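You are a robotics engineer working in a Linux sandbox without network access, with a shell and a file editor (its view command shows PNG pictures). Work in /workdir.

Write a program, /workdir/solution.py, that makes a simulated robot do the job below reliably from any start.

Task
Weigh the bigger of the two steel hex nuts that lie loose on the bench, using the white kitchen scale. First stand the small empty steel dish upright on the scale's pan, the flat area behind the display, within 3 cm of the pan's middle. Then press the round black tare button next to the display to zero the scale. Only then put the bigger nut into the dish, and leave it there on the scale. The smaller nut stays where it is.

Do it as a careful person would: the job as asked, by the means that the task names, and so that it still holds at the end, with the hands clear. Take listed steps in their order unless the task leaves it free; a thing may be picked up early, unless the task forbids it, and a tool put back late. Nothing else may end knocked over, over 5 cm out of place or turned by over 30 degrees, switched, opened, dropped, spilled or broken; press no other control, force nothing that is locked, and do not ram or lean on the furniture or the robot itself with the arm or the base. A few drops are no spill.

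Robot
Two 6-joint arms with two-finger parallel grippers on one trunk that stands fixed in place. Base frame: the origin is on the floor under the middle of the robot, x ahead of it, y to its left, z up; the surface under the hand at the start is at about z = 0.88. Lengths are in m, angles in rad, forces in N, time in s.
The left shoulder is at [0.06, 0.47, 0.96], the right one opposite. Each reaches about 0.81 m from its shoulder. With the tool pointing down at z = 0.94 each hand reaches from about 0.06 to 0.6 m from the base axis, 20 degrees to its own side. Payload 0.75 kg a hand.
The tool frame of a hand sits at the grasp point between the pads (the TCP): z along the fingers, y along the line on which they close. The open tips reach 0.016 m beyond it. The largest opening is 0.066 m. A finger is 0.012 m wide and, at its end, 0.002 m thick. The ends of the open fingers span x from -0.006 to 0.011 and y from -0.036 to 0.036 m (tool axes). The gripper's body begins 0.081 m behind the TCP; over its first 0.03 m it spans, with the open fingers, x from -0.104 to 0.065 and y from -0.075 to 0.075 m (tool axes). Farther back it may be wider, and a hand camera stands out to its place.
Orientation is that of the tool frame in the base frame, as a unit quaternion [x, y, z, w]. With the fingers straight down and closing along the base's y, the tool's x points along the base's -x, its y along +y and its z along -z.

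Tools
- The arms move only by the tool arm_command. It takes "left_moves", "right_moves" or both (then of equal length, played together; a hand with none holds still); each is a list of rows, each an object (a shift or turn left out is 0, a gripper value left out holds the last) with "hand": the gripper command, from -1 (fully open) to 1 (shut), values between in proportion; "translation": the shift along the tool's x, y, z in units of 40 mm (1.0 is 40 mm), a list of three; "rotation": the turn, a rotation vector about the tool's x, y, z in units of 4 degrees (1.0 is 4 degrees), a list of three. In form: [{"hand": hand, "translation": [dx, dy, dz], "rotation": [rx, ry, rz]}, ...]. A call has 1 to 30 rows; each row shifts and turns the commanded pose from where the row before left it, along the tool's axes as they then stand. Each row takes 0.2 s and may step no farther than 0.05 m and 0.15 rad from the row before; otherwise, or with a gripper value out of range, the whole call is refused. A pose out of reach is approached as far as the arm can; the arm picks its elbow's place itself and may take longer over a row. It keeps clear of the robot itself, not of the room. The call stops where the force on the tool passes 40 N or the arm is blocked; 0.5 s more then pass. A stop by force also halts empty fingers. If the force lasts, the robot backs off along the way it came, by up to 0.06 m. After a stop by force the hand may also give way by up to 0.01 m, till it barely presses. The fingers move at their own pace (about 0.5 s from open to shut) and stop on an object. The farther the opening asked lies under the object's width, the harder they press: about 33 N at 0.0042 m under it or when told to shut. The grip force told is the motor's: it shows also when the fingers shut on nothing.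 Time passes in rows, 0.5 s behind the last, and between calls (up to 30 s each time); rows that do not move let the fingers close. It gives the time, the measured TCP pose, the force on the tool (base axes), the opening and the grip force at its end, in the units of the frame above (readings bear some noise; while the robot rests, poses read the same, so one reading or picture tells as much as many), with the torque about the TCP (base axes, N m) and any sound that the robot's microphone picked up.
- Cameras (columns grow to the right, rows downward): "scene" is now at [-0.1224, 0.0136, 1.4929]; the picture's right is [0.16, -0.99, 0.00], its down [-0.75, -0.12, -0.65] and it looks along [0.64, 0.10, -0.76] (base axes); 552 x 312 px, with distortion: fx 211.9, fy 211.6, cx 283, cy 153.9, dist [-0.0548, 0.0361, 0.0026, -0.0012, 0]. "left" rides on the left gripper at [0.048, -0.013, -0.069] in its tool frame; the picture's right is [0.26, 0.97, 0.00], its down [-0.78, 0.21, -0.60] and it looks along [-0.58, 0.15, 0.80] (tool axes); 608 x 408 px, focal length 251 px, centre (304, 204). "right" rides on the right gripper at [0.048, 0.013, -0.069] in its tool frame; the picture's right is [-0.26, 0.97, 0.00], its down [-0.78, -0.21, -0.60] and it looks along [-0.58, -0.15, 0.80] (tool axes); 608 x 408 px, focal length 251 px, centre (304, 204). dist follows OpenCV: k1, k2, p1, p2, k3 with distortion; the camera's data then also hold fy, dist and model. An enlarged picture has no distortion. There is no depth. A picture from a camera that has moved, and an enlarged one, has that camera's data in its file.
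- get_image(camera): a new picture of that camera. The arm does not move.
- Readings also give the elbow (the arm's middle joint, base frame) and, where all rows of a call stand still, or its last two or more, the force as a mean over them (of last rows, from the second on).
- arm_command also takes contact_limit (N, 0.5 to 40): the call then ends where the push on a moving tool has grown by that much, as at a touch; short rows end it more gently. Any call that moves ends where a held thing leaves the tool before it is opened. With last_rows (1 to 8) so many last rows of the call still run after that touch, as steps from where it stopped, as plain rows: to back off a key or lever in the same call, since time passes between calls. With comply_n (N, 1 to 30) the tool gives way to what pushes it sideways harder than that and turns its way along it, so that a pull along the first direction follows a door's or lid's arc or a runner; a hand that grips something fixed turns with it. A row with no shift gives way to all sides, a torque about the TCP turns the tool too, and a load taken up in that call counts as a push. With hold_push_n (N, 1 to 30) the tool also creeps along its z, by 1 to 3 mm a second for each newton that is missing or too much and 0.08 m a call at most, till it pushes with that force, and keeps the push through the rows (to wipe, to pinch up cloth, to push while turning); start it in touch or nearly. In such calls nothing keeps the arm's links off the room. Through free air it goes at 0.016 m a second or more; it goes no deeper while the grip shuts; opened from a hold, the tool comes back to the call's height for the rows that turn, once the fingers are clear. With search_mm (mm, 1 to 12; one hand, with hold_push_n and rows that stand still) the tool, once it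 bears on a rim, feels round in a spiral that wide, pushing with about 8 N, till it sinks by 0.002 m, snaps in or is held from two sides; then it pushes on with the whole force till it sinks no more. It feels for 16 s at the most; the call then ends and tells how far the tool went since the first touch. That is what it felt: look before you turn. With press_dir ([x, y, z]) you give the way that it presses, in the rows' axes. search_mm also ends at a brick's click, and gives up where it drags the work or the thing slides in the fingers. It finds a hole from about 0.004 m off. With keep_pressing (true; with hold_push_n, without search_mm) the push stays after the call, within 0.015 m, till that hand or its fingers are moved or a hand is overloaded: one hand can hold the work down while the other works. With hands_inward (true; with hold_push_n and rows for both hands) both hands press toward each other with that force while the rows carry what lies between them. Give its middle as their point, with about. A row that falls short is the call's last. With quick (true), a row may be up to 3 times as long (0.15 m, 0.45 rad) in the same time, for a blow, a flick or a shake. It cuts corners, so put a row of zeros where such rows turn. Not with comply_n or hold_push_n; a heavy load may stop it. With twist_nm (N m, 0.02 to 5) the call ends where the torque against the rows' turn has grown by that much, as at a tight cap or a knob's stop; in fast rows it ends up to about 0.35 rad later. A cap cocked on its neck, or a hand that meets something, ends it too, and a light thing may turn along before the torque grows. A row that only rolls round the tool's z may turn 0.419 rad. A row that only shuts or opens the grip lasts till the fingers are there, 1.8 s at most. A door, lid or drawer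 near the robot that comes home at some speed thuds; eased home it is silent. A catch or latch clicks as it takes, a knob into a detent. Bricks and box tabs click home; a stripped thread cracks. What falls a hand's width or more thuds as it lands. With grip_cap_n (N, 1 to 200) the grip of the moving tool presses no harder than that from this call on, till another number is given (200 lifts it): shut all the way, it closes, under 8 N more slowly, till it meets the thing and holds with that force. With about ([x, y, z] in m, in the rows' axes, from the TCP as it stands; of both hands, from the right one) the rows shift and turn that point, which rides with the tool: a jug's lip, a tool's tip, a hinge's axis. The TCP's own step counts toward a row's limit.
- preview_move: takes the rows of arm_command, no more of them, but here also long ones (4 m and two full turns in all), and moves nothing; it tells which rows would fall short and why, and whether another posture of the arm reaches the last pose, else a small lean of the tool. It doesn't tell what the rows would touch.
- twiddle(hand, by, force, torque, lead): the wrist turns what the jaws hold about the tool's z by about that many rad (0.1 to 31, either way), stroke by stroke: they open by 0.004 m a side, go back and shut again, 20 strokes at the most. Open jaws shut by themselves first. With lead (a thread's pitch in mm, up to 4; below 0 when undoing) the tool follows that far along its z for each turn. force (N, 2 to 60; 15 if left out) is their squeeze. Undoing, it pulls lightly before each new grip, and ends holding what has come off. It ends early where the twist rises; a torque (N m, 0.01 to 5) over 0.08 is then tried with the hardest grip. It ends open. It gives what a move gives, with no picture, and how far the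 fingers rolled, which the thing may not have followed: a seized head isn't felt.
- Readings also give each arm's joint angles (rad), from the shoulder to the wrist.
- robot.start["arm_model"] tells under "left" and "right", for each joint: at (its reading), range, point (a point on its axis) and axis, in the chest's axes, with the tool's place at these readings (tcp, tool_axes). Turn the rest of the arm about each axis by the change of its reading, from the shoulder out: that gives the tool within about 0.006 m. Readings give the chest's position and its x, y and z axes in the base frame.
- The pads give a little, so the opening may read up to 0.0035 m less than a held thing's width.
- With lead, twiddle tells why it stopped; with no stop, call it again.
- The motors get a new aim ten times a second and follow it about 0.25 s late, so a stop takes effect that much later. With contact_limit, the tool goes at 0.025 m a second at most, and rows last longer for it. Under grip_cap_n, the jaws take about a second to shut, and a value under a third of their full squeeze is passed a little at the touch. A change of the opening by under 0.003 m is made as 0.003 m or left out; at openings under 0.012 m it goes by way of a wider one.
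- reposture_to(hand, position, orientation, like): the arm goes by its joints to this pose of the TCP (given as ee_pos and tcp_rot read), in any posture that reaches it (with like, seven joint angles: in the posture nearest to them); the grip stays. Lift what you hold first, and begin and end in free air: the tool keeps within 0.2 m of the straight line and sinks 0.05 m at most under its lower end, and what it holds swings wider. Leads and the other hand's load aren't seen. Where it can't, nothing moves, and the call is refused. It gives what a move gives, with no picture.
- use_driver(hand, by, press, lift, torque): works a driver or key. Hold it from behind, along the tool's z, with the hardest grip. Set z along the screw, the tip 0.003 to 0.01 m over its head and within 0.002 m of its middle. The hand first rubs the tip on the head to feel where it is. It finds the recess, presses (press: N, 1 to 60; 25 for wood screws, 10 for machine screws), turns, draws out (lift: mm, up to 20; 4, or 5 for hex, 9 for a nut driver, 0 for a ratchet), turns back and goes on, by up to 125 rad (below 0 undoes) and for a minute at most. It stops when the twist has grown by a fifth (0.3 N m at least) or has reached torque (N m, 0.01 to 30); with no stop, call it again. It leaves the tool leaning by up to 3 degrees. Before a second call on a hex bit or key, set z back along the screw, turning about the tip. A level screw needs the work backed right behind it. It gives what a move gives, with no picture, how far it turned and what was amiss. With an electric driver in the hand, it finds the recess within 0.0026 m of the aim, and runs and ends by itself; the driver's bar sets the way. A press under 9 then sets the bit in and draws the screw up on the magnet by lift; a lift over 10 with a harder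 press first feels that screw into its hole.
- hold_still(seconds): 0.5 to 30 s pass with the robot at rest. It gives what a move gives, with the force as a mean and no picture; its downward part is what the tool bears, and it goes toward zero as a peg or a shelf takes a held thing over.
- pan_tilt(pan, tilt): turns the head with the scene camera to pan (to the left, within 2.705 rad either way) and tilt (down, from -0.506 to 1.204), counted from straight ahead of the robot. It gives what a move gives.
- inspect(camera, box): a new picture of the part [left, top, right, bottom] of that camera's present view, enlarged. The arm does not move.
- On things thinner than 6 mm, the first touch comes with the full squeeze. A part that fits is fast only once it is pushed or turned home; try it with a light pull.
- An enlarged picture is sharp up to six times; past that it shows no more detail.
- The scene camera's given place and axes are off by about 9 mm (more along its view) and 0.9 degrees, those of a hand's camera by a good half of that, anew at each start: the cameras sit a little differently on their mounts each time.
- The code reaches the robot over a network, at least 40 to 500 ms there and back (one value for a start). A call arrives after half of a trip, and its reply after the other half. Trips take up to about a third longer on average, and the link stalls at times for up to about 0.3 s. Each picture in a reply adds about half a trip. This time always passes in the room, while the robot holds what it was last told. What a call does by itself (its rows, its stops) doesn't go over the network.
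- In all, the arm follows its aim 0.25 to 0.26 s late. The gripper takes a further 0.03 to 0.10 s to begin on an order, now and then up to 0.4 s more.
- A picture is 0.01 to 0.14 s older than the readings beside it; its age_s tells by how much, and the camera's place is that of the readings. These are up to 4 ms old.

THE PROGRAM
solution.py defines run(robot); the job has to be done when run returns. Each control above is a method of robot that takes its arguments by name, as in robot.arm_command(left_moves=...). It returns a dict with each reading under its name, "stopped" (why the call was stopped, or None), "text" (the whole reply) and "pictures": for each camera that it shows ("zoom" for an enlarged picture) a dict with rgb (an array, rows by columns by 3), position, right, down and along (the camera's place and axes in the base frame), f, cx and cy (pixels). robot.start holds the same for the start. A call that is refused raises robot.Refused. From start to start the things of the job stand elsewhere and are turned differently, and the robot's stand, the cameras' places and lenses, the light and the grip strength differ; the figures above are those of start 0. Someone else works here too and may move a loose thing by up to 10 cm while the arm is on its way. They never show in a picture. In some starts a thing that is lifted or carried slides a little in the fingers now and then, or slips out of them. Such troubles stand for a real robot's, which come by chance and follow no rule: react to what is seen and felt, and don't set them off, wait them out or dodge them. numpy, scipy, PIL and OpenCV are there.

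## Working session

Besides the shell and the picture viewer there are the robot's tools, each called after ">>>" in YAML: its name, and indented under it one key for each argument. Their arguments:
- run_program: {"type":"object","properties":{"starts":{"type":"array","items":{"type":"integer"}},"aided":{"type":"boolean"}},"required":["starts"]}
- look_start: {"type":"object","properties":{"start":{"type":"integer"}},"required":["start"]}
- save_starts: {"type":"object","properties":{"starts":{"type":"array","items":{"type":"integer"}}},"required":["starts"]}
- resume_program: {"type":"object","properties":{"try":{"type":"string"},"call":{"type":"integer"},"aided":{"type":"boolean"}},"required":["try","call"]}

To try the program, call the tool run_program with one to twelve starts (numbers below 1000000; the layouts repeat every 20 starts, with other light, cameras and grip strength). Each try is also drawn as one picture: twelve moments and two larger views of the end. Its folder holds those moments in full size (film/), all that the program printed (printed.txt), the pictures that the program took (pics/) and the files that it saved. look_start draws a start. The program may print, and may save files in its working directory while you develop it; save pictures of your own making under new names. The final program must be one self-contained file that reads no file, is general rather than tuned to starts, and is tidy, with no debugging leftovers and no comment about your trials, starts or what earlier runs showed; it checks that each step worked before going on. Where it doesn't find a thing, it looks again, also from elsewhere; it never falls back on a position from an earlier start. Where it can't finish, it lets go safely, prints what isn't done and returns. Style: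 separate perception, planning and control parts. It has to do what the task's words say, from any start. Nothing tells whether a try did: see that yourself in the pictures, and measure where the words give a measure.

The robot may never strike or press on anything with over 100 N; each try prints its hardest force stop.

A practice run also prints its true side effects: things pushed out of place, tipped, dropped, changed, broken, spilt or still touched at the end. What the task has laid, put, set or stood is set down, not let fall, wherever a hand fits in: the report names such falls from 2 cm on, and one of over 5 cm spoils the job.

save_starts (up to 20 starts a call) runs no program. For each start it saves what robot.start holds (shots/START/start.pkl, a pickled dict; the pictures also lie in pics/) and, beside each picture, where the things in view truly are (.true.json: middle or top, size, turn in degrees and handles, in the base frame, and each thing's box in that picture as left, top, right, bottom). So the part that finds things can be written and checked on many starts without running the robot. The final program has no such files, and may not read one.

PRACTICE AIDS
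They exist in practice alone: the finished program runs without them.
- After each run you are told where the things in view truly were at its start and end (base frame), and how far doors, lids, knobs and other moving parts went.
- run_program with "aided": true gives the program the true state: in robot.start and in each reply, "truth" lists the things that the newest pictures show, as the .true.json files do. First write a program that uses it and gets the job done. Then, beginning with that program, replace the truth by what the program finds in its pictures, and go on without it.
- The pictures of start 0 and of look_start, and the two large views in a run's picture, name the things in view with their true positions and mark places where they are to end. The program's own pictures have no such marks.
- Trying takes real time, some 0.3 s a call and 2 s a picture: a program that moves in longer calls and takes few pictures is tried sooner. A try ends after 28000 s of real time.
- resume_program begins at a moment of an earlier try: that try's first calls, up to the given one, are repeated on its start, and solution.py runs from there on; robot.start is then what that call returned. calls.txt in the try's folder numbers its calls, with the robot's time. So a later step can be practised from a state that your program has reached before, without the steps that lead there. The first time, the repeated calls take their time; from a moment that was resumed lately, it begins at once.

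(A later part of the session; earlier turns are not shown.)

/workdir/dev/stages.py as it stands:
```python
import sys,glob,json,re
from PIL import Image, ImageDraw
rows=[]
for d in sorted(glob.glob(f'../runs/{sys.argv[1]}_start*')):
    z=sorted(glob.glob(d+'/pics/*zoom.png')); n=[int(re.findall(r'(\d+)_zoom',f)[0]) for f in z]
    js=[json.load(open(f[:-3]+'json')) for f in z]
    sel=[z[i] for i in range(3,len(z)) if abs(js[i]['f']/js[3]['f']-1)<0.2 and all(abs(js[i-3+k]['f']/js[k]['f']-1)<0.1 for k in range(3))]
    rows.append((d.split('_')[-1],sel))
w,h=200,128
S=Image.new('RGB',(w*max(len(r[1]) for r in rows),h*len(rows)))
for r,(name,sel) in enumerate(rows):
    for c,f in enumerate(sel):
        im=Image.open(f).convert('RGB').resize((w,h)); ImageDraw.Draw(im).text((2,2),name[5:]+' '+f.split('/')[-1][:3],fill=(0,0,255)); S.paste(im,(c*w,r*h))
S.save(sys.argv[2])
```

View /workdir/dev/b.png

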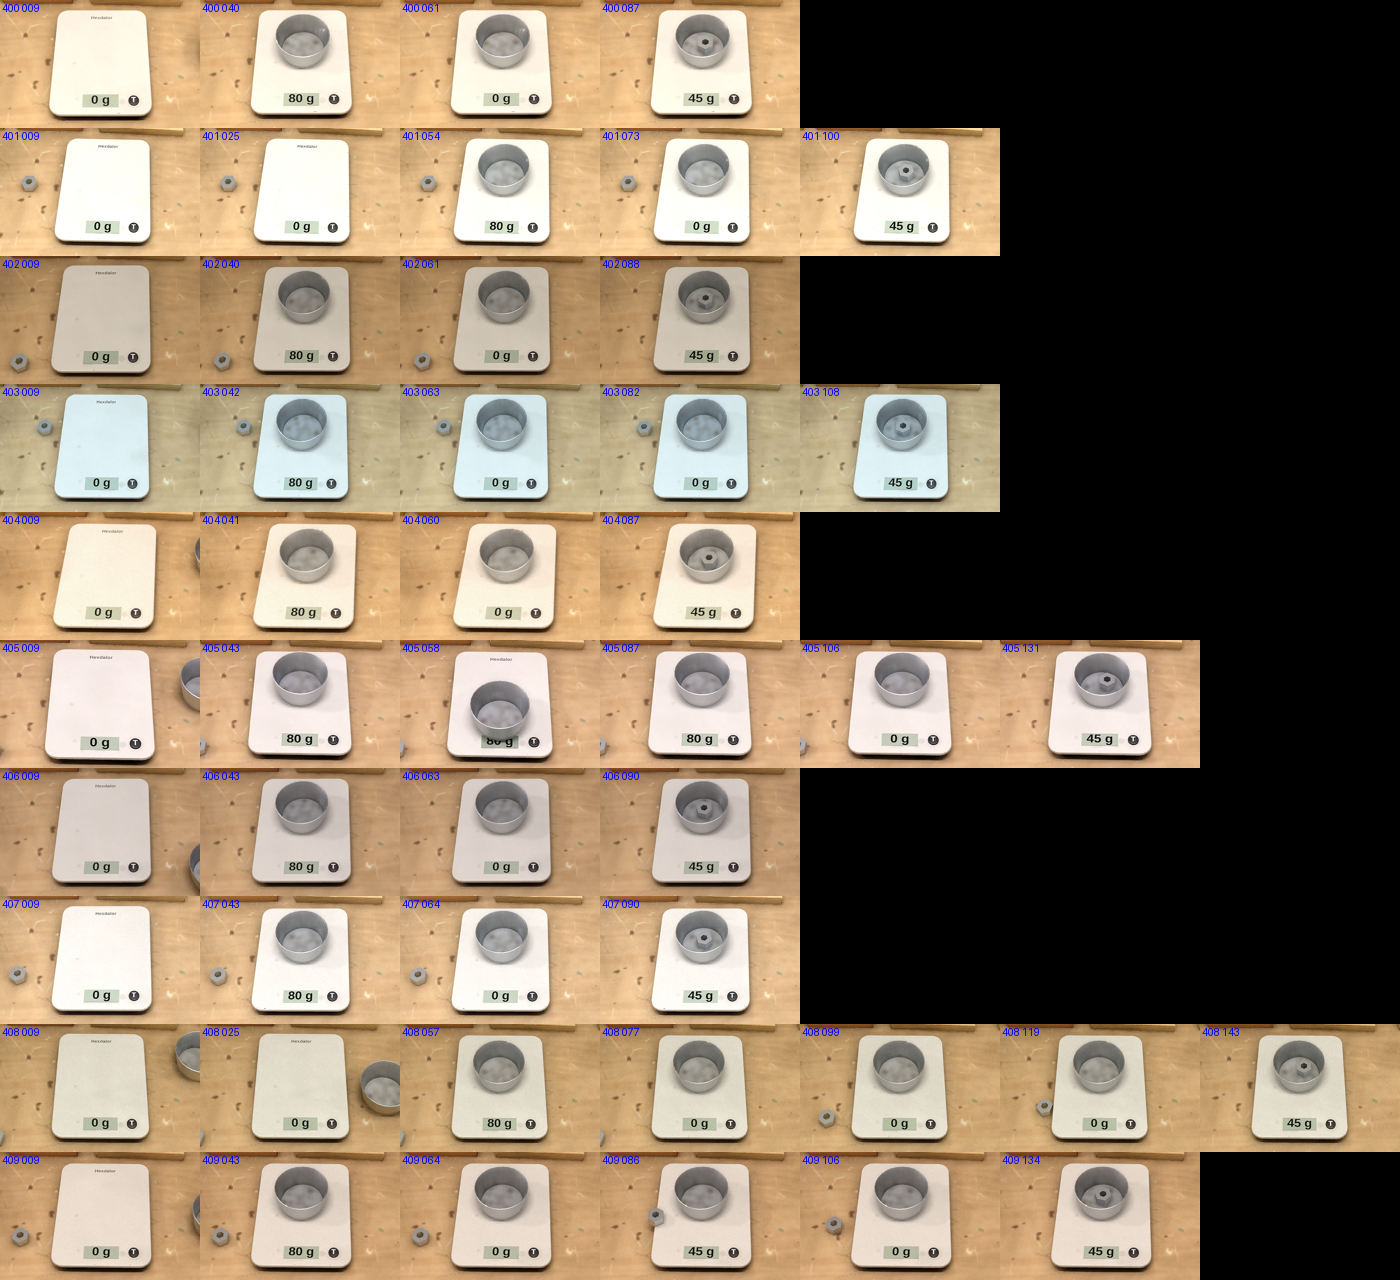

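>>> run_program:
  starts: [410,411,412,413,414,415,416,417,418,419]

```text
start 410: the program ran to its end; ended at 98 s after 73 calls; force stops 0; side effects: none; picture: runs/034_start410/film.png
truly, at the start (base frame, m): grit dish middle [0.33, -0.192, 0.898], turned -113.0 degrees; kitchen scale pan top [0.358, 0.06, 0.898], turned -90.0 degrees; kitchen scale tare button middle [0.254, 0.005, 0.899], slid to -0.0 (shut 0.0, open 0.002); m-sixteen hex nut middle [0.401, 0.336, 0.886], turned 101.0 degrees; kitchen scale middle [0.34, 0.06, 0.889], turned -90.0 degrees; right wire nail middle [0.51, 0.155, 0.926], slid to 0.0 (shut 0.0, open 0.016); m-ten hex nut middle [0.36, 0.31, 0.884], turned -90.0 degrees; left wire nail middle [0.51, 0.225, 0.926], slid to 0.0 (shut 0.0, open 0.016); nailed rail middle [0.51, 0.19, 0.897], turned -90.0 degrees; mesh vent frame middle [0.545, -0.01, 0.889], turned -92.0 degrees; plywood feeder base middle [0.52, -0.21, 0.886], turned -87.0 degrees; beech peg middle [0.59, 0.19, 0.926], slid to 0.0 (shut 0.0, open 0.014); pegged joint middle [0.59, 0.19, 0.9], turned -90.0 degrees; screwed cleat middle [0.51, 0.36, 0.897], turned -90.0 degrees; beech makers plaque middle [0.51, -0.37, 0.887], turned -93.0 degrees; staple gun lever middle [0.698, 0.007, 0.996], turned to -0.0 degrees (shut 0.0, open 20.0)
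truly, at the end (base frame, m): grit dish middle [0.357, 0.062, 0.916], turned -129.0 degrees; kitchen scale pan top [0.358, 0.06, 0.898], turned -90.0 degrees; kitchen scale tare button middle [0.254, 0.005, 0.899], slid to -0.0 (shut 0.0, open 0.002); m-sixteen hex nut middle [0.356, 0.062, 0.908], turned 75.0 degrees; m-ten hex nut middle [0.36, 0.31, 0.884], turned -90.0 degrees; screwed cleat middle [0.51, 0.36, 0.897], turned -90.0 degrees; beech makers plaque middle [0.51, -0.37, 0.887], turned -93.0 degrees; right wire nail middle [0.51, 0.155, 0.926], slid to 0.0 (shut 0.0, open 0.016); nailed rail middle [0.51, 0.19, 0.897], turned -90.0 degrees; plywood feeder base middle [0.52, -0.21, 0.886], turned -87.0 degrees; old batten middle [0.585, 0.36, 0.897], turned -90.0 degrees; kitchen scale middle [0.34, 0.06, 0.889], turned -90.0 degrees; rough ramp board middle [0.33, -0.62, 0.889], turned 0.0 degrees; pegged joint middle [0.59, 0.19, 0.9], turned -90.0 degrees; rough spare door middle [0.535, 0.56, 0.886], turned -88.0 degrees; oak sample middle [0.56, -0.54, 0.892], turned 0.0 degrees
truly, parts that move: kitchen scale tare button slides from 0 (shut) to 2 (open) mm: -0 at the start, -0 to 2 on the way, -0 at the end; right wire nail slides from 0 (shut) to 16 (open) mm: 0 at the start, 0 to 0 on the way, 0 at the end; left wire nail slides from 0 (shut) to 16 (open) mm: 0 at the start, 0 to 0 on the way, 0 at the end; beech peg slides from 0 (shut) to 14 (open) mm: 0 at the start, 0 to 0 on the way, 0 at the end; staple gun lever turns from 0 (shut) to 20 (open) degrees: -0 at the start, -0 to -0 on the way, -0 at the end; right wood screw slides from 0 (shut) to 18 (open) mm: -0 at the start, -0 to -0 on the way, -0 at the end; left wood screw slides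 from 0 (shut) to 18 (open) mm: -0 at the start, -0 to -0 on the way, -0 at the end; old screw slides from 0 (shut) to 18 (open) mm: 18 at the start, 18 to 18 on the way, 18 at the end
Done: the bigger nut lies in the dish on the tared scale.

start 411: the program ran to its end; ended at 88 s after 79 calls; force stops 0; side effects: none; picture: runs/034_start411/film.png
truly, at the start (base frame, m): grit dish middle [0.369, -0.358, 0.898], turned -119.0 degrees; kitchen scale pan top [0.408, -0.04, 0.898], turned -90.0 degrees; kitchen scale tare button middle [0.304, -0.095, 0.899], slid to -0.0 (shut 0.0, open 0.002); m-sixteen hex nut middle [0.346, 0.232, 0.886], turned -48.0 degrees; kitchen scale middle [0.39, -0.04, 0.889], turned -90.0 degrees; m-ten hex nut middle [0.41, 0.21, 0.884], turned -90.0 degrees; right wire nail middle [0.56, 0.055, 0.926], slid to 0.0 (shut 0.0, open 0.016); plywood feeder base middle [0.57, -0.31, 0.886], turned -87.0 degrees; left wire nail middle [0.56, 0.125, 0.926], slid to 0.0 (shut 0.0, open 0.016); nailed rail middle [0.56, 0.09, 0.897], turned -90.0 degrees; right wood screw middle [0.56, 0.22, 0.925], slid to -0.0 (shut 0.0, open 0.018); beech makers plaque middle [0.56, -0.47, 0.887], turned -93.0 degrees; mesh vent frame middle [0.595, -0.11, 0.889], turned -92.0 degrees; beech peg middle [0.64, 0.09, 0.926], slid to 0.0 (shut 0.0, open 0.014); screwed cleat middle [0.56, 0.26, 0.897], turned -90.0 degrees; pegged joint middle [0.64, 0.09, 0.9], turned -90.0 degrees
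truly, at the end (base frame, m): grit dish middle [0.408, -0.038, 0.916], turned -117.0 degrees; kitchen scale pan top [0.408, -0.04, 0.898], turned -90.0 degrees; kitchen scale tare button middle [0.304, -0.095, 0.899], slid to -0.0 (shut 0.0, open 0.002); m-sixteen hex nut middle [0.413, -0.051, 0.908], turned -60.0 degrees; m-ten hex nut middle [0.41, 0.21, 0.884], turned -90.0 degrees; screwed cleat middle [0.56, 0.26, 0.897], turned -90.0 degrees; plywood feeder base middle [0.57, -0.31, 0.886], turned -87.0 degrees; beech makers plaque middle [0.56, -0.47, 0.887], turned -93.0 degrees; rough spare door middle [0.585, 0.46, 0.886], turned -88.0 degrees; old batten middle [0.635, 0.26, 0.897], turned -90.0 degrees; kitchen scale middle [0.39, -0.04, 0.889], turned -90.0 degrees; nailed rail middle [0.56, 0.09, 0.897], turned -90.0 degrees; sander battery middle [0.59, 0.66, 1.013], turned 0.0 degrees; glue gun switch middle [0.704, -0.36, 0.921], turned to -0.0 degrees (shut 0.0, open 60.0); mesh vent frame middle [0.595, -0.11, 0.889], turned -92.0 degrees; orbital sander switch middle [0.549, 0.66, 0.949], turned to -0.0 degrees (shut 0.0, open 60.0)
truly, parts that move: kitchen scale tare button slides from 0 (shut) to 2 (open) mm: -0 at the start, -0 to 2 on the way, -0 at the end; right wire nail slides from 0 (shut) to 16 (open) mm: 0 at the start, 0 to 0 on the way, 0 at the end; left wire nail slides from 0 (shut) to 16 (open) mm: 0 at the start, 0 to 0 on the way, 0 at the end; right wood screw slides from 0 (shut) to 18 (open) mm: -0 at the start, -0 to -0 on the way, -0 at the end; beech peg slides from 0 (shut) to 14 (open) mm: 0 at the start, 0 to 0 on the way, 0 at the end; left wood screw slides from 0 (shut) to 18 (open) mm: -0 at the start, -0 to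 -0 on the way, -0 at the end; orbital sander switch turns from 0 (shut) to 60 (open) degrees: -0 at the start, -0 to -0 on the way, -0 at the end; glue gun switch turns from 0 (shut) to 60 (open) degrees: -0 at the start, -0 to -0 on the way, -0 at the end
Done: the bigger nut lies in the dish on the tared scale.

start 412: the program ran to its end; ended at 100 s after 78 calls; force stops 0; side effects: none; picture: runs/034_start412/film.png
truly, at the start (base frame, m): grit dish middle [0.361, -0.101, 0.898], turned 9.0 degrees; kitchen scale pan top [0.408, 0.11, 0.898], turned -90.0 degrees; kitchen scale tare button middle [0.304, 0.055, 0.899], slid to -0.0 (shut 0.0, open 0.002); m-sixteen hex nut middle [0.278, 0.225, 0.886], turned 83.0 degrees; kitchen scale middle [0.39, 0.11, 0.889], turned -90.0 degrees; m-ten hex nut middle [0.41, 0.36, 0.884], turned -90.0 degrees; right wire nail middle [0.56, 0.205, 0.926], slid to 0.0 (shut 0.0, open 0.016); nailed rail middle [0.56, 0.24, 0.897], turned -90.0 degrees; plywood feeder base middle [0.57, -0.16, 0.886], turned -87.0 degrees; right wood screw middle [0.56, 0.37, 0.925], slid to -0.0 (shut 0.0, open 0.018); mesh vent frame middle [0.595, 0.04, 0.889], turned -92.0 degrees; beech peg middle [0.64, 0.24, 0.926], slid to 0.0 (shut 0.0, open 0.014); screwed cleat middle [0.56, 0.41, 0.897], turned -90.0 degrees; pegged joint middle [0.64, 0.24, 0.9], turned -90.0 degrees; left wood screw middle [0.56, 0.45, 0.925], slid to -0.0 (shut 0.0, open 0.018); beech makers plaque middle [0.56, -0.32, 0.887], turned -93.0 degrees
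truly, at the end (base frame, m): grit dish middle [0.406, 0.112, 0.916], turned -8.0 degrees; kitchen scale pan top [0.408, 0.11, 0.898], turned -90.0 degrees; kitchen scale tare button middle [0.304, 0.055, 0.899], slid to -0.0 (shut 0.0, open 0.002); m-sixteen hex nut middle [0.409, 0.109, 0.908], turned 120.0 degrees; m-ten hex nut middle [0.41, 0.36, 0.884], turned -90.0 degrees; beech makers plaque middle [0.56, -0.32, 0.887], turned -93.0 degrees; kitchen scale middle [0.39, 0.11, 0.889], turned -90.0 degrees; rough ramp board middle [0.38, -0.57, 0.889], turned 0.0 degrees; screwed cleat middle [0.56, 0.41, 0.897], turned -90.0 degrees; nailed rail middle [0.56, 0.24, 0.897], turned -90.0 degrees; plywood feeder base middle [0.57, -0.16, 0.886], turned -87.0 degrees; old batten middle [0.635, 0.41, 0.897], turned -90.0 degrees; oak sample middle [0.61, -0.49, 0.892], turned 0.0 degrees; pegged joint middle [0.64, 0.24, 0.9], turned -90.0 degrees; ash sample middle [0.61, -0.57, 0.892], turned 0.0 degrees
truly, parts that move: kitchen scale tare button slides from 0 (shut) to 2 (open) mm: -0 at the start, -0 to 2 on the way, -0 at the end; right wire nail slides from 0 (shut) to 16 (open) mm: 0 at the start, 0 to 0 on the way, 0 at the end; right wood screw slides from 0 (shut) to 18 (open) mm: -0 at the start, -0 to -0 on the way, -0 at the end; beech peg slides from 0 (shut) to 14 (open) mm: 0 at the start, 0 to 0 on the way, 0 at the end; left wood screw slides from 0 (shut) to 18 (open) mm: -0 at the start, -0 to -0 on the way, -0 at the end; left wire nail slides from 0 (shut) to 16 (open) mm: 0 at the start, 0 to 0 on the way, 0 at the end; glue gun switch turns from 0 (shut) to 60 (open) degrees: -0 at the start, -0 to -0 on the way, -0 at the end; staple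 gun lever turns from 0 (shut) to 20 (open) degrees: -0 at the start, -0 to -0 on the way, -0 at the end
Done: the bigger nut lies in the dish on the tared scale.

start 413: the program ran to its end; ended at 92 s after 75 calls; force stops 0; side effects: none; picture: runs/034_start413/film.png
truly, at the start (base frame, m): grit dish middle [0.388, -0.229, 0.898], turned -26.0 degrees; kitchen scale pan top [0.358, 0.06, 0.898], turned -90.0 degrees; kitchen scale tare button middle [0.254, 0.005, 0.899], slid to -0.0 (shut 0.0, open 0.002); m-sixteen hex nut middle [0.313, 0.368, 0.886], turned -125.0 degrees; kitchen scale middle [0.34, 0.06, 0.889], turned -90.0 degrees; right wire nail middle [0.51, 0.155, 0.926], slid to 0.0 (shut 0.0, open 0.016); m-ten hex nut middle [0.36, 0.31, 0.884], turned -90.0 degrees; left wire nail middle [0.51, 0.225, 0.926], slid to 0.0 (shut 0.0, open 0.016); nailed rail middle [0.51, 0.19, 0.897], turned -90.0 degrees; plywood feeder base middle [0.52, -0.21, 0.886], turned -87.0 degrees; mesh vent frame middle [0.545, -0.01, 0.889], turned -92.0 degrees; right wood screw middle [0.51, 0.32, 0.925], slid to -0.0 (shut 0.0, open 0.018); beech peg middle [0.59, 0.19, 0.926], slid to 0.0 (shut 0.0, open 0.014); pegged joint middle [0.59, 0.19, 0.9], turned -90.0 degrees; screwed cleat middle [0.51, 0.36, 0.897], turned -90.0 degrees; beech makers plaque middle [0.51, -0.37, 0.887], turned -93.0 degrees
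truly, at the end (base frame, m): grit dish middle [0.359, 0.062, 0.916], turned -37.0 degrees; kitchen scale pan top [0.358, 0.06, 0.898], turned -90.0 degrees; kitchen scale tare button middle [0.254, 0.005, 0.899], slid to -0.0 (shut 0.0, open 0.002); m-sixteen hex nut middle [0.36, 0.064, 0.908], turned -150.0 degrees; m-ten hex nut middle [0.36, 0.31, 0.884], turned -90.0 degrees; screwed cleat middle [0.51, 0.36, 0.897], turned -90.0 degrees; beech makers plaque middle [0.51, -0.37, 0.887], turned -93.0 degrees; nailed rail middle [0.51, 0.19, 0.897], turned -90.0 degrees; plywood feeder base middle [0.52, -0.21, 0.886], turned -87.0 degrees; old batten middle [0.585, 0.36, 0.897], turned -90.0 degrees; beech peg middle [0.59, 0.19, 0.926], slid to 0.0 (shut 0.0, open 0.014); kitchen scale middle [0.34, 0.06, 0.889], turned -90.0 degrees; rough ramp board middle [0.33, -0.62, 0.889], turned 0.0 degrees; pegged joint middle [0.59, 0.19, 0.9], turned -90.0 degrees; rough spare door middle [0.535, 0.56, 0.886], turned -88.0 degrees; oak sample middle [0.56, -0.54, 0.892], turned 0.0 degrees
truly, parts that move: kitchen scale tare button slides from 0 (shut) to 2 (open) mm: -0 at the start, -0 to 2 on the way, -0 at the end; right wire nail slides from 0 (shut) to 16 (open) mm: 0 at the start, 0 to 0 on the way, 0 at the end; left wire nail slides from 0 (shut) to 16 (open) mm: 0 at the start, 0 to 0 on the way, 0 at the end; right wood screw slides from 0 (shut) to 18 (open) mm: -0 at the start, -0 to -0 on the way, -0 at the end; beech peg slides from 0 (shut) to 14 (open) mm: 0 at the start, 0 to 0 on the way, 0 at the end; left wood screw slides from 0 (shut) to 18 (open) mm: -0 at the start, -0 to -0 on the way, -0 at the end; glue gun switch turns from 0 (shut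) to 60 (open) degrees: -0 at the start, -0 to -0 on the way, -0 at the end; glue gun trigger slides from 0 (shut) to 14 (open) mm: -0 at the start, -0 to -0 on the way, -0 at the end
Done: the bigger nut lies in the dish on the tared scale.

start 414: the program ran to its end; ended at 155 s after 111 calls; force stops 0; side effects: none; picture: runs/034_start414/film.png
truly, at the start (base frame, m): grit dish middle [0.326, -0.17, 0.898], turned 116.0 degrees; kitchen scale pan top [0.408, 0.06, 0.898], turned -90.0 degrees; kitchen scale tare button middle [0.304, 0.005, 0.899], slid to -0.0 (shut 0.0, open 0.002); m-sixteen hex nut middle [0.29, 0.325, 0.886], turned -133.0 degrees; kitchen scale middle [0.39, 0.06, 0.889], turned -90.0 degrees; m-ten hex nut middle [0.41, 0.31, 0.884], turned -90.0 degrees; right wire nail middle [0.56, 0.155, 0.926], slid to 0.0 (shut 0.0, open 0.016); left wire nail middle [0.56, 0.225, 0.926], slid to 0.0 (shut 0.0, open 0.016); nailed rail middle [0.56, 0.19, 0.897], turned -90.0 degrees; right wood screw middle [0.56, 0.32, 0.925], slid to -0.0 (shut 0.0, open 0.018); screwed cleat middle [0.56, 0.36, 0.897], turned -90.0 degrees; beech peg middle [0.64, 0.19, 0.926], slid to 0.0 (shut 0.0, open 0.014); left wood screw middle [0.56, 0.4, 0.925], slid to -0.0 (shut 0.0, open 0.018); pegged joint middle [0.64, 0.19, 0.9], turned -90.0 degrees; plywood feeder base middle [0.57, -0.21, 0.886], turned -87.0 degrees; mesh vent frame middle [0.595, -0.01, 0.889], turned -92.0 degrees
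truly, at the end (base frame, m): grit dish middle [0.408, 0.064, 0.916], turned 91.0 degrees; kitchen scale pan top [0.408, 0.06, 0.898], turned -90.0 degrees; kitchen scale tare button middle [0.304, 0.005, 0.899], slid to -0.0 (shut 0.0, open 0.002); m-sixteen hex nut middle [0.414, 0.062, 0.908], turned -150.0 degrees; m-ten hex nut middle [0.41, 0.31, 0.884], turned -90.0 degrees; left wire nail middle [0.56, 0.225, 0.926], slid to 0.0 (shut 0.0, open 0.016); screwed cleat middle [0.56, 0.36, 0.897], turned -90.0 degrees; beech makers plaque middle [0.56, -0.37, 0.887], turned -93.0 degrees; nailed rail middle [0.56, 0.19, 0.897], turned -90.0 degrees; rough ramp board middle [0.38, -0.62, 0.889], turned 0.0 degrees; kitchen scale middle [0.39, 0.06, 0.889], turned -90.0 degrees; plywood feeder base middle [0.57, -0.21, 0.886], turned -87.0 degrees; old batten middle [0.635, 0.36, 0.897], turned -90.0 degrees; oak sample middle [0.61, -0.54, 0.892], turned 0.0 degrees; pegged joint middle [0.64, 0.19, 0.9], turned -90.0 degrees; rough spare door middle [0.585, 0.56, 0.886], turned -88.0 degrees
truly, parts that move: kitchen scale tare button slides from 0 (shut) to 2 (open) mm: -0 at the start, -0 to 2 on the way, -0 at the end; right wire nail slides from 0 (shut) to 16 (open) mm: 0 at the start, 0 to 0 on the way, 0 at the end; left wire nail slides from 0 (shut) to 16 (open) mm: 0 at the start, 0 to 0 on the way, 0 at the end; right wood screw slides from 0 (shut) to 18 (open) mm: -0 at the start, -0 to -0 on the way, -0 at the end; beech peg slides from 0 (shut) to 14 (open) mm: 0 at the start, 0 to 0 on the way, 0 at the end; left wood screw slides from 0 (shut) to 18 (open) mm: -0 at the start, -0 to -0 on the way, -0 at the end; glue gun switch turns from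 0 (shut) to 60 (open) degrees: -0 at the start, -0 to -0 on the way, -0 at the end; top right bench drawer slides from 0 (shut) to 421 (open) mm: 0 at the start, 0 to 0 on the way, 0 at the end
Looking again: the dish is in the hand's way.
Done: the bigger nut lies in the dish on the tared scale.

start 415: the program ran to its end; ended at 89 s after 74 calls; force stops 0; side effects: none; picture: runs/034_start415/film.png
truly, at the start (base frame, m): grit dish middle [0.427, -0.225, 0.898], turned 146.0 degrees; kitchen scale pan top [0.458, 0.01, 0.898], turned -90.0 degrees; kitchen scale tare button middle [0.354, -0.045, 0.899], slid to -0.0 (shut 0.0, open 0.002); m-sixteen hex nut middle [0.498, 0.254, 0.886], turned 178.0 degrees; kitchen scale middle [0.44, 0.01, 0.889], turned -90.0 degrees; m-ten hex nut middle [0.46, 0.26, 0.884], turned -90.0 degrees; right wire nail middle [0.61, 0.105, 0.926], slid to 0.0 (shut 0.0, open 0.016); left wire nail middle [0.61, 0.175, 0.926], slid to 0.0 (shut 0.0, open 0.016); nailed rail middle [0.61, 0.14, 0.897], turned -90.0 degrees; plywood feeder base middle [0.62, -0.26, 0.886], turned -87.0 degrees; mesh vent frame middle [0.645, -0.06, 0.889], turned -92.0 degrees; right wood screw middle [0.61, 0.27, 0.925], slid to -0.0 (shut 0.0, open 0.018); beech peg middle [0.69, 0.14, 0.926], slid to 0.0 (shut 0.0, open 0.014); beech makers plaque middle [0.61, -0.42, 0.887], turned -93.0 degrees; screwed cleat middle [0.61, 0.31, 0.897], turned -90.0 degrees
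truly, at the end (base frame, m): grit dish middle [0.462, 0.012, 0.916], turned 131.0 degrees; kitchen scale pan top [0.458, 0.01, 0.898], turned -90.0 degrees; kitchen scale tare button middle [0.354, -0.045, 0.899], slid to -0.0 (shut 0.0, open 0.002); m-sixteen hex nut middle [0.468, 0.006, 0.908], turned 135.0 degrees; screwed cleat middle [0.61, 0.31, 0.897], turned -90.0 degrees; beech makers plaque middle [0.61, -0.42, 0.887], turned -93.0 degrees; plywood feeder base middle [0.62, -0.26, 0.886], turned -87.0 degrees; rough spare door middle [0.635, 0.51, 0.886], turned -88.0 degrees; nailed rail middle [0.61, 0.14, 0.897], turned -90.0 degrees; old batten middle [0.685, 0.31, 0.897], turned -90.0 degrees; right wire nail middle [0.61, 0.105, 0.926], slid to 0.0 (shut 0.0, open 0.016); kitchen scale middle [0.44, 0.01, 0.889], turned -90.0 degrees; rough ramp board middle [0.43, -0.67, 0.889], turned 0.0 degrees
truly, parts that move: kitchen scale tare button slides from 0 (shut) to 2 (open) mm: -0 at the start, -0 to 2 on the way, -0 at the end; right wire nail slides from 0 (shut) to 16 (open) mm: 0 at the start, 0 to 0 on the way, 0 at the end; left wire nail slides from 0 (shut) to 16 (open) mm: 0 at the start, 0 to 0 on the way, 0 at the end; right wood screw slides from 0 (shut) to 18 (open) mm: -0 at the start, -0 to -0 on the way, -0 at the end; beech peg slides from 0 (shut) to 14 (open) mm: 0 at the start, 0 to 0 on the way, 0 at the end; left wood screw slides from 0 (shut) to 18 (open) mm: -0 at the start, -0 to -0 on the way, -0 at the end; glue gun switch turns from 0 (shut) to 60 (open) degrees: -0 at the start, -0 to -0 on the way, -0 at the end; top right bench drawer slides from 0 (shut) to 421 (open) mm: 0 at the start, 0 to 0 on the way, 0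 at the end
Done: the bigger nut lies in the dish on the tared scale.

start 416: the program ran to its end; ended at 105 s after 73 calls; force stops 0; side effects: none; picture: runs/034_start416/film.png
truly, at the start (base frame, m): grit dish middle [0.358, -0.19, 0.898], turned -61.0 degrees; kitchen scale pan top [0.408, 0.11, 0.898], turned -90.0 degrees; kitchen scale tare button middle [0.304, 0.055, 0.899], slid to -0.0 (shut 0.0, open 0.002); m-sixteen hex nut middle [0.29, 0.327, 0.886], turned -79.0 degrees; kitchen scale middle [0.39, 0.11, 0.889], turned -90.0 degrees; m-ten hex nut middle [0.41, 0.36, 0.884], turned -90.0 degrees; right wire nail middle [0.56, 0.205, 0.926], slid to 0.0 (shut 0.0, open 0.016); left wire nail middle [0.56, 0.275, 0.926], slid to 0.0 (shut 0.0, open 0.016); nailed rail middle [0.56, 0.24, 0.897], turned -90.0 degrees; plywood feeder base middle [0.57, -0.16, 0.886], turned -87.0 degrees; beech peg middle [0.64, 0.24, 0.926], slid to 0.0 (shut 0.0, open 0.014); mesh vent frame middle [0.595, 0.04, 0.889], turned -92.0 degrees; pegged joint middle [0.64, 0.24, 0.9], turned -90.0 degrees; screwed cleat middle [0.56, 0.41, 0.897], turned -90.0 degrees; left wood screw middle [0.56, 0.45, 0.925], slid to -0.0 (shut 0.0, open 0.018); beech makers plaque middle [0.56, -0.32, 0.887], turned -93.0 degrees
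truly, at the end (base frame, m): grit dish middle [0.406, 0.11, 0.916], turned -76.0 degrees; kitchen scale pan top [0.408, 0.11, 0.898], turned -90.0 degrees; kitchen scale tare button middle [0.304, 0.055, 0.899], slid to -0.0 (shut 0.0, open 0.002); m-sixteen hex nut middle [0.406, 0.11, 0.908], turned -91.0 degrees; m-ten hex nut middle [0.41, 0.36, 0.884], turned -90.0 degrees; left wire nail middle [0.56, 0.275, 0.926], slid to 0.0 (shut 0.0, open 0.016); rough ramp board middle [0.38, -0.57, 0.889], turned 0.0 degrees; screwed cleat middle [0.56, 0.41, 0.897], turned -90.0 degrees; kitchen scale middle [0.39, 0.11, 0.889], turned -90.0 degrees; beech makers plaque middle [0.56, -0.32, 0.887], turned -93.0 degrees; nailed rail middle [0.56, 0.24, 0.897], turned -90.0 degrees; old batten middle [0.635, 0.41, 0.897], turned -90.0 degrees; oak sample middle [0.61, -0.49, 0.892], turned 0.0 degrees; plywood feeder base middle [0.57, -0.16, 0.886], turned -87.0 degrees; pegged joint middle [0.64, 0.24, 0.9], turned -90.0 degrees; ash sample middle [0.61, -0.57, 0.892], turned 0.0 degrees
truly, parts that move: kitchen scale tare button slides from 0 (shut) to 2 (open) mm: -0 at the start, -0 to 2 on the way, -0 at the end; right wire nail slides from 0 (shut) to 16 (open) mm: 0 at the start, 0 to 0 on the way, 0 at the end; left wire nail slides from 0 (shut) to 16 (open) mm: 0 at the start, 0 to 0 on the way, 0 at the end; beech peg slides from 0 (shut) to 14 (open) mm: 0 at the start, 0 to 0 on the way, 0 at the end; left wood screw slides from 0 (shut) to 18 (open) mm: -0 at the start, -0 to -0 on the way, -0 at the end; right wood screw slides from 0 (shut) to 18 (open) mm: -0 at the start, -0 to -0 on the way, -0 at the end; glue gun switch turns from 0 (shut) to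 60 (open) degrees: -0 at the start, -0 to -0 on the way, -0 at the end; top right bench drawer slides from 0 (shut) to 421 (open) mm: 0 at the start, 0 to 0 on the way, 0 at the end
Done: the bigger nut lies in the dish on the tared scale.

start 417: the program ran to its end; ended at 108 s after 75 calls; force stops 0; side effects: none; picture: runs/034_start417/film.png
truly, at the start (base frame, m): grit dish middle [0.301, -0.168, 0.898], turned -177.0 degrees; kitchen scale pan top [0.408, 0.11, 0.898], turned -90.0 degrees; kitchen scale tare button middle [0.304, 0.055, 0.899], slid to -0.0 (shut 0.0, open 0.002); m-sixteen hex nut middle [0.464, 0.395, 0.886], turned 108.0 degrees; kitchen scale middle [0.39, 0.11, 0.889], turned -90.0 degrees; m-ten hex nut middle [0.41, 0.36, 0.884], turned -90.0 degrees; right wire nail middle [0.56, 0.205, 0.926], slid to 0.0 (shut 0.0, open 0.016); plywood feeder base middle [0.57, -0.16, 0.886], turned -87.0 degrees; nailed rail middle [0.56, 0.24, 0.897], turned -90.0 degrees; mesh vent frame middle [0.595, 0.04, 0.889], turned -92.0 degrees; beech peg middle [0.64, 0.24, 0.926], slid to 0.0 (shut 0.0, open 0.014); beech makers plaque middle [0.56, -0.32, 0.887], turned -93.0 degrees; pegged joint middle [0.64, 0.24, 0.9], turned -90.0 degrees
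truly, at the end (base frame, m): grit dish middle [0.405, 0.109, 0.916], turned 168.0 degrees; kitchen scale pan top [0.408, 0.11, 0.898], turned -90.0 degrees; m-sixteen hex nut middle [0.405, 0.108, 0.908], turned 89.0 degrees; m-ten hex nut middle [0.41, 0.36, 0.884], turned -90.0 degrees; left wire nail middle [0.56, 0.275, 0.926], slid to 0.0 (shut 0.0, open 0.016); screwed cleat middle [0.56, 0.41, 0.897], turned -90.0 degrees; beech makers plaque middle [0.56, -0.32, 0.887], turned -93.0 degrees; rough ramp board middle [0.38, -0.57, 0.889], turned 0.0 degrees; kitchen scale middle [0.39, 0.11, 0.889], turned -90.0 degrees; nailed rail middle [0.56, 0.24, 0.897], turned -90.0 degrees; plywood feeder base middle [0.57, -0.16, 0.886], turned -87.0 degrees; old batten middle [0.635, 0.41, 0.897], turned -90.0 degrees; pegged joint middle [0.64, 0.24, 0.9], turned -90.0 degrees; oak sample middle [0.61, -0.49, 0.892], turned 0.0 degrees; ash sample middle [0.61, -0.57, 0.892], turned 0.0 degrees
truly, parts that move: kitchen scale tare button slides from 0 (shut) to 2 (open) mm: -0 at the start, -0 to 2 on the way, -0 at the end; right wire nail slides from 0 (shut) to 16 (open) mm: 0 at the start, 0 to 0 on the way, 0 at the end; beech peg slides from 0 (shut) to 14 (open) mm: 0 at the start, 0 to 0 on the way, 0 at the end; right wood screw slides from 0 (shut) to 18 (open) mm: -0 at the start, -0 to -0 on the way, -0 at the end; left wire nail slides from 0 (shut) to 16 (open) mm: 0 at the start, 0 to 0 on the way, 0 at the end; left wood screw slides from 0 (shut) to 18 (open) mm: -0 at the start, -0 to -0 on the way, -0 at the end; top right bench drawer slides from 0 (shut) to 421 (open) mm: 0 at the start, 0 to 0 on the way, 0 at the end; glue gun switch turns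 from 0 (shut) to 60 (open) degrees: -0 at the start, -0 to -0 on the way, -0 at the end
Done: the bigger nut lies in the dish on the tared scale.

start 418: the program ran to its end; ended at 115 s after 76 calls; force stops 0; side effects: none; picture: runs/034_start418/film.png
truly, at the start (base frame, m): grit dish middle [0.314, -0.214, 0.898], turned 59.0 degrees; kitchen scale pan top [0.408, 0.06, 0.898], turned -90.0 degrees; kitchen scale tare button middle [0.304, 0.005, 0.899], slid to -0.0 (shut 0.0, open 0.002); m-sixteen hex nut middle [0.326, 0.335, 0.886], turned 142.0 degrees; kitchen scale middle [0.39, 0.06, 0.889], turned -90.0 degrees; m-ten hex nut middle [0.41, 0.31, 0.884], turned -90.0 degrees; right wire nail middle [0.56, 0.155, 0.926], slid to 0.0 (shut 0.0, open 0.016); nailed rail middle [0.56, 0.19, 0.897], turned -90.0 degrees; plywood feeder base middle [0.57, -0.21, 0.886], turned -87.0 degrees; mesh vent frame middle [0.595, -0.01, 0.889], turned -92.0 degrees; right wood screw middle [0.56, 0.32, 0.925], slid to -0.0 (shut 0.0, open 0.018); beech peg middle [0.64, 0.19, 0.926], slid to 0.0 (shut 0.0, open 0.014); pegged joint middle [0.64, 0.19, 0.9], turned -90.0 degrees; beech makers plaque middle [0.56, -0.37, 0.887], turned -93.0 degrees; screwed cleat middle [0.56, 0.36, 0.897], turned -90.0 degrees
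truly, at the end (base frame, m): grit dish middle [0.415, 0.064, 0.916], turned 45.0 degrees; kitchen scale pan top [0.408, 0.06, 0.898], turned -90.0 degrees; kitchen scale tare button middle [0.304, 0.005, 0.899], slid to -0.0 (shut 0.0, open 0.002); m-sixteen hex nut middle [0.417, 0.062, 0.908], turned 136.0 degrees; m-ten hex nut middle [0.41, 0.31, 0.884], turned -90.0 degrees; screwed cleat middle [0.56, 0.36, 0.897], turned -90.0 degrees; beech makers plaque middle [0.56, -0.37, 0.887], turned -93.0 degrees; plywood feeder base middle [0.57, -0.21, 0.886], turned -87.0 degrees; right wire nail middle [0.56, 0.155, 0.926], slid to 0.0 (shut 0.0, open 0.016); nailed rail middle [0.56, 0.19, 0.897], turned -90.0 degrees; old batten middle [0.635, 0.36, 0.897], turned -90.0 degrees; kitchen scale middle [0.39, 0.06, 0.889], turned -90.0 degrees; rough ramp board middle [0.38, -0.62, 0.889], turned 0.0 degrees; beech peg middle [0.64, 0.19, 0.926], slid to 0.0 (shut 0.0, open 0.014); rough spare door middle [0.585, 0.56, 0.886], turned -88.0 degrees; pegged joint middle [0.64, 0.19, 0.9], turned -90.0 degrees
truly, parts that move: kitchen scale tare button slides from 0 (shut) to 2 (open) mm: -0 at the start, -0 to 2 on the way, -0 at the end; right wire nail slides from 0 (shut) to 16 (open) mm: 0 at the start, 0 to 0 on the way, 0 at the end; right wood screw slides from 0 (shut) to 18 (open) mm: -0 at the start, -0 to -0 on the way, -0 at the end; beech peg slides from 0 (shut) to 14 (open) mm: 0 at the start, 0 to 0 on the way, 0 at the end; left wood screw slides from 0 (shut) to 18 (open) mm: -0 at the start, -0 to -0 on the way, -0 at the end; top right bench drawer slides from 0 (shut) to 421 (open) mm: 0 at the start, 0 to 0 on the way, 0 at the end; glue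 gun switch turns from 0 (shut) to 60 (open) degrees: -0 at the start, -0 to -0 on the way, -0 at the end; left wire nail slides from 0 (shut) to 16 (open) mm: 0 at the start, 0 to 0 on the way, 0 at the end
Done: the bigger nut lies in the dish on the tared scale.

start 419: the program ran to its end; ended at 117 s after 89 calls; force stops 0; side effects: none; picture: runs/034_start419/film.png
truly, at the start (base frame, m): grit dish middle [0.447, -0.217, 0.898], turned 120.0 degrees; kitchen scale pan top [0.408, 0.06, 0.898], turned -90.0 degrees; kitchen scale tare button middle [0.304, 0.005, 0.899], slid to -0.0 (shut 0.0, open 0.002); m-sixteen hex nut middle [0.307, 0.238, 0.886], turned -31.0 degrees; kitchen scale middle [0.39, 0.06, 0.889], turned -90.0 degrees; m-ten hex nut middle [0.41, 0.31, 0.884], turned -90.0 degrees; right wire nail middle [0.56, 0.155, 0.926], slid to 0.0 (shut 0.0, open 0.016); nailed rail middle [0.56, 0.19, 0.897], turned -90.0 degrees; plywood feeder base middle [0.57, -0.21, 0.886], turned -87.0 degrees; right wood screw middle [0.56, 0.32, 0.925], slid to -0.0 (shut 0.0, open 0.018); mesh vent frame middle [0.595, -0.01, 0.889], turned -92.0 degrees; beech peg middle [0.64, 0.19, 0.926], slid to 0.0 (shut 0.0, open 0.014); pegged joint middle [0.64, 0.19, 0.9], turned -90.0 degrees; screwed cleat middle [0.56, 0.36, 0.897], turned -90.0 degrees; beech makers plaque middle [0.56, -0.37, 0.887], turned -93.0 degrees
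truly, at the end (base frame, m): grit dish middle [0.409, 0.06, 0.916], turned 110.0 degrees; kitchen scale pan top [0.408, 0.06, 0.898], turned -90.0 degrees; m-sixteen hex nut middle [0.409, 0.057, 0.908], turned -46.0 degrees; screwed cleat middle [0.56, 0.36, 0.897], turned -90.0 degrees; beech makers plaque middle [0.56, -0.37, 0.887], turned -93.0 degrees; right wire nail middle [0.56, 0.155, 0.926], slid to 0.0 (shut 0.0, open 0.016); nailed rail middle [0.56, 0.19, 0.897], turned -90.0 degrees; plywood feeder base middle [0.57, -0.21, 0.886], turned -87.0 degrees; rough ramp board middle [0.38, -0.62, 0.889], turned 0.0 degrees; kitchen scale middle [0.39, 0.06, 0.889], turned -90.0 degrees; old batten middle [0.635, 0.36, 0.897], turned -90.0 degrees; rough spare door middle [0.585, 0.56, 0.886], turned -88.0 degrees; pegged joint middle [0.64, 0.19, 0.9], turned -90.0 degrees; oak sample middle [0.61, -0.54, 0.892], turned 0.0 degrees; glue gun switch middle [0.704, -0.26, 0.921], turned to -0.0 degrees (shut 0.0, open 60.0)
truly, parts that move: kitchen scale tare button slides from 0 (shut) to 2 (open) mm: -0 at the start, -0 to 2 on the way, -0 at the end; right wire nail slides from 0 (shut) to 16 (open) mm: 0 at the start, 0 to 0 on the way, 0 at the end; right wood screw slides from 0 (shut) to 18 (open) mm: -0 at the start, -0 to -0 on the way, -0 at the end; beech peg slides from 0 (shut) to 14 (open) mm: 0 at the start, 0 to 0 on the way, 0 at the end; left wood screw slides from 0 (shut) to 18 (open) mm: -0 at the start, -0 to -0 on the way, -0 at the end; glue gun switch turns from 0 (shut) to 60 (open) degrees: -0 at the start, -0 to -0 on the way, -0 at the end; glue gun trigger slides from 0 (shut) to 14 (open) mm: -0 at the start, -0 to -0 on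 the way, -0 at the end; top right bench drawer slides from 0 (shut) to 421 (open) mm: 0 at the start, 0 to 0 on the way, 0 at the end
Looking again: the left arm was stopped (stopped in row 8 (left hand): the held thing left the tool; the commanded pose is now the measured one).
Done: the bigger nut lies in the dish on the tared scale.
```

```bash
cd /workdir/dev && python stages.py 034 b.png; cmp ../solution.py final_v3.py && cmp ../solution.py ../runs/034_start419/solution.py && echo same; grep -n "#" ../solution.py | cut -c1-130; grep -n "import" ../solution.py
```

```text
same
19:# The scale's own frame lies in the middle of its top, x from the display towards the pan.
36:# The hex nuts' widths across the flats, and the hole's share of that.
40:# The fingertips in the tool frame: far corner, width, and the run of the far edge.
55:# ==================================================================================== geometry
199:# ================================================================================== perception
351:# ---------------------------------------------------------------- the fingers and the bench map
480:# ------------------------------------------------------------------------------------- the scale
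556:# ------------------------------------------------------------------------- the dish and the nuts
829:# ==================================================================================== planning
1046:# ===================================================================================== control
1072:    # How far each joint trails its command by friction, and how that and its sag under the
1073:    # arm's weight grow for each metre that the wrist is out from the shoulder.
1288:# ===================================================================================== the job
7:import math
8:from dataclasses import dataclass, replace
10:import cv2
11:import numpy as np
12:from scipy.optimize import least_squares
13:from scipy.spatial.transform import Rotation
```

View /workdir/dev/b.png

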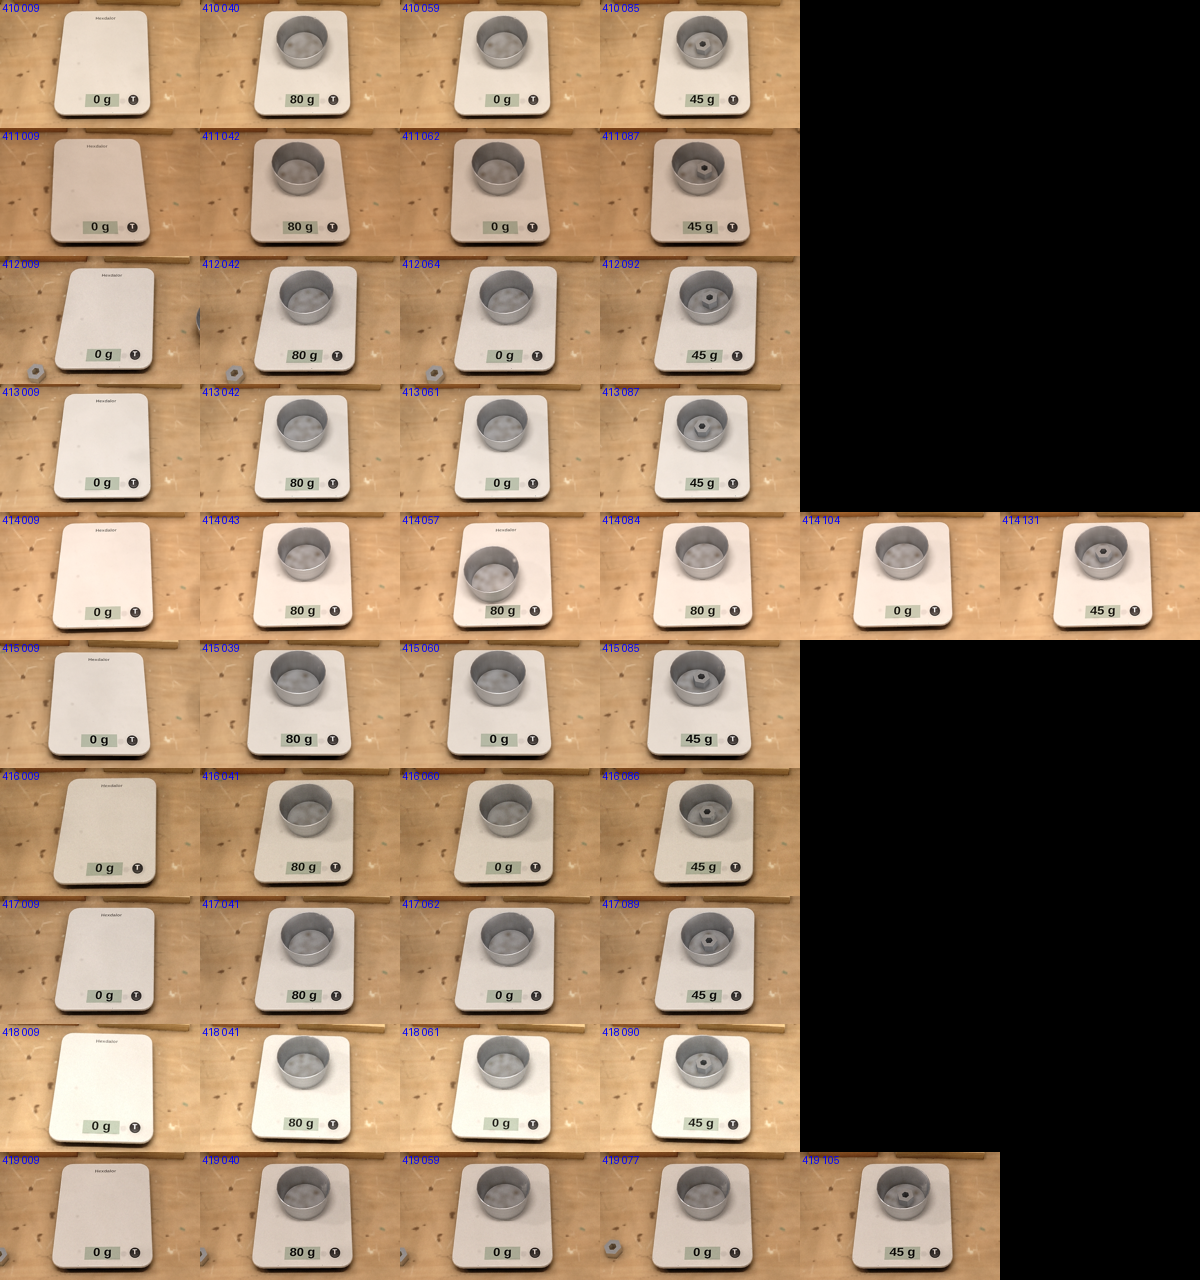

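View /workdir/runs/034_start419/film.png

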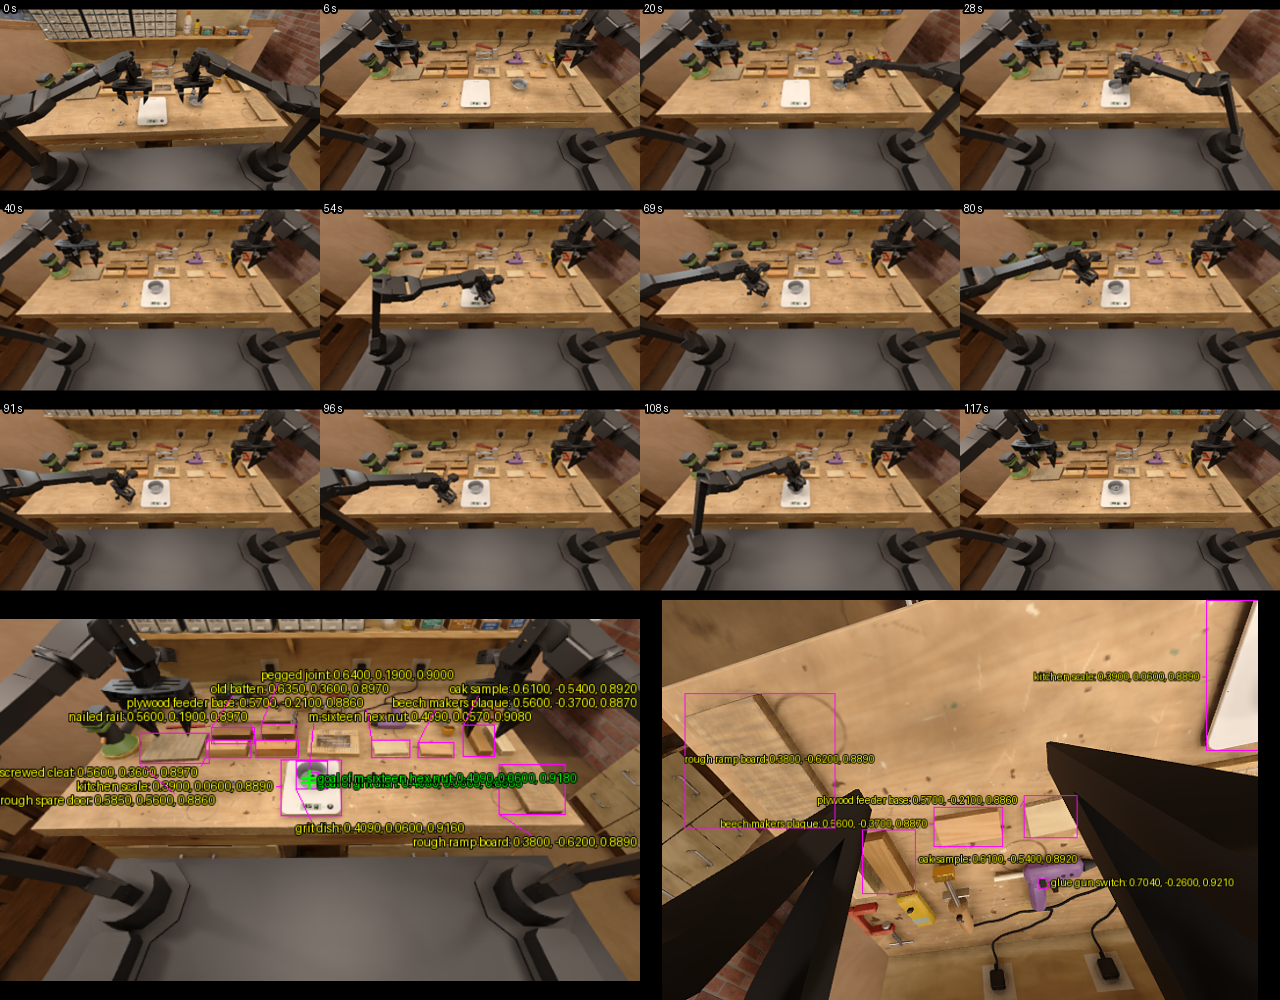

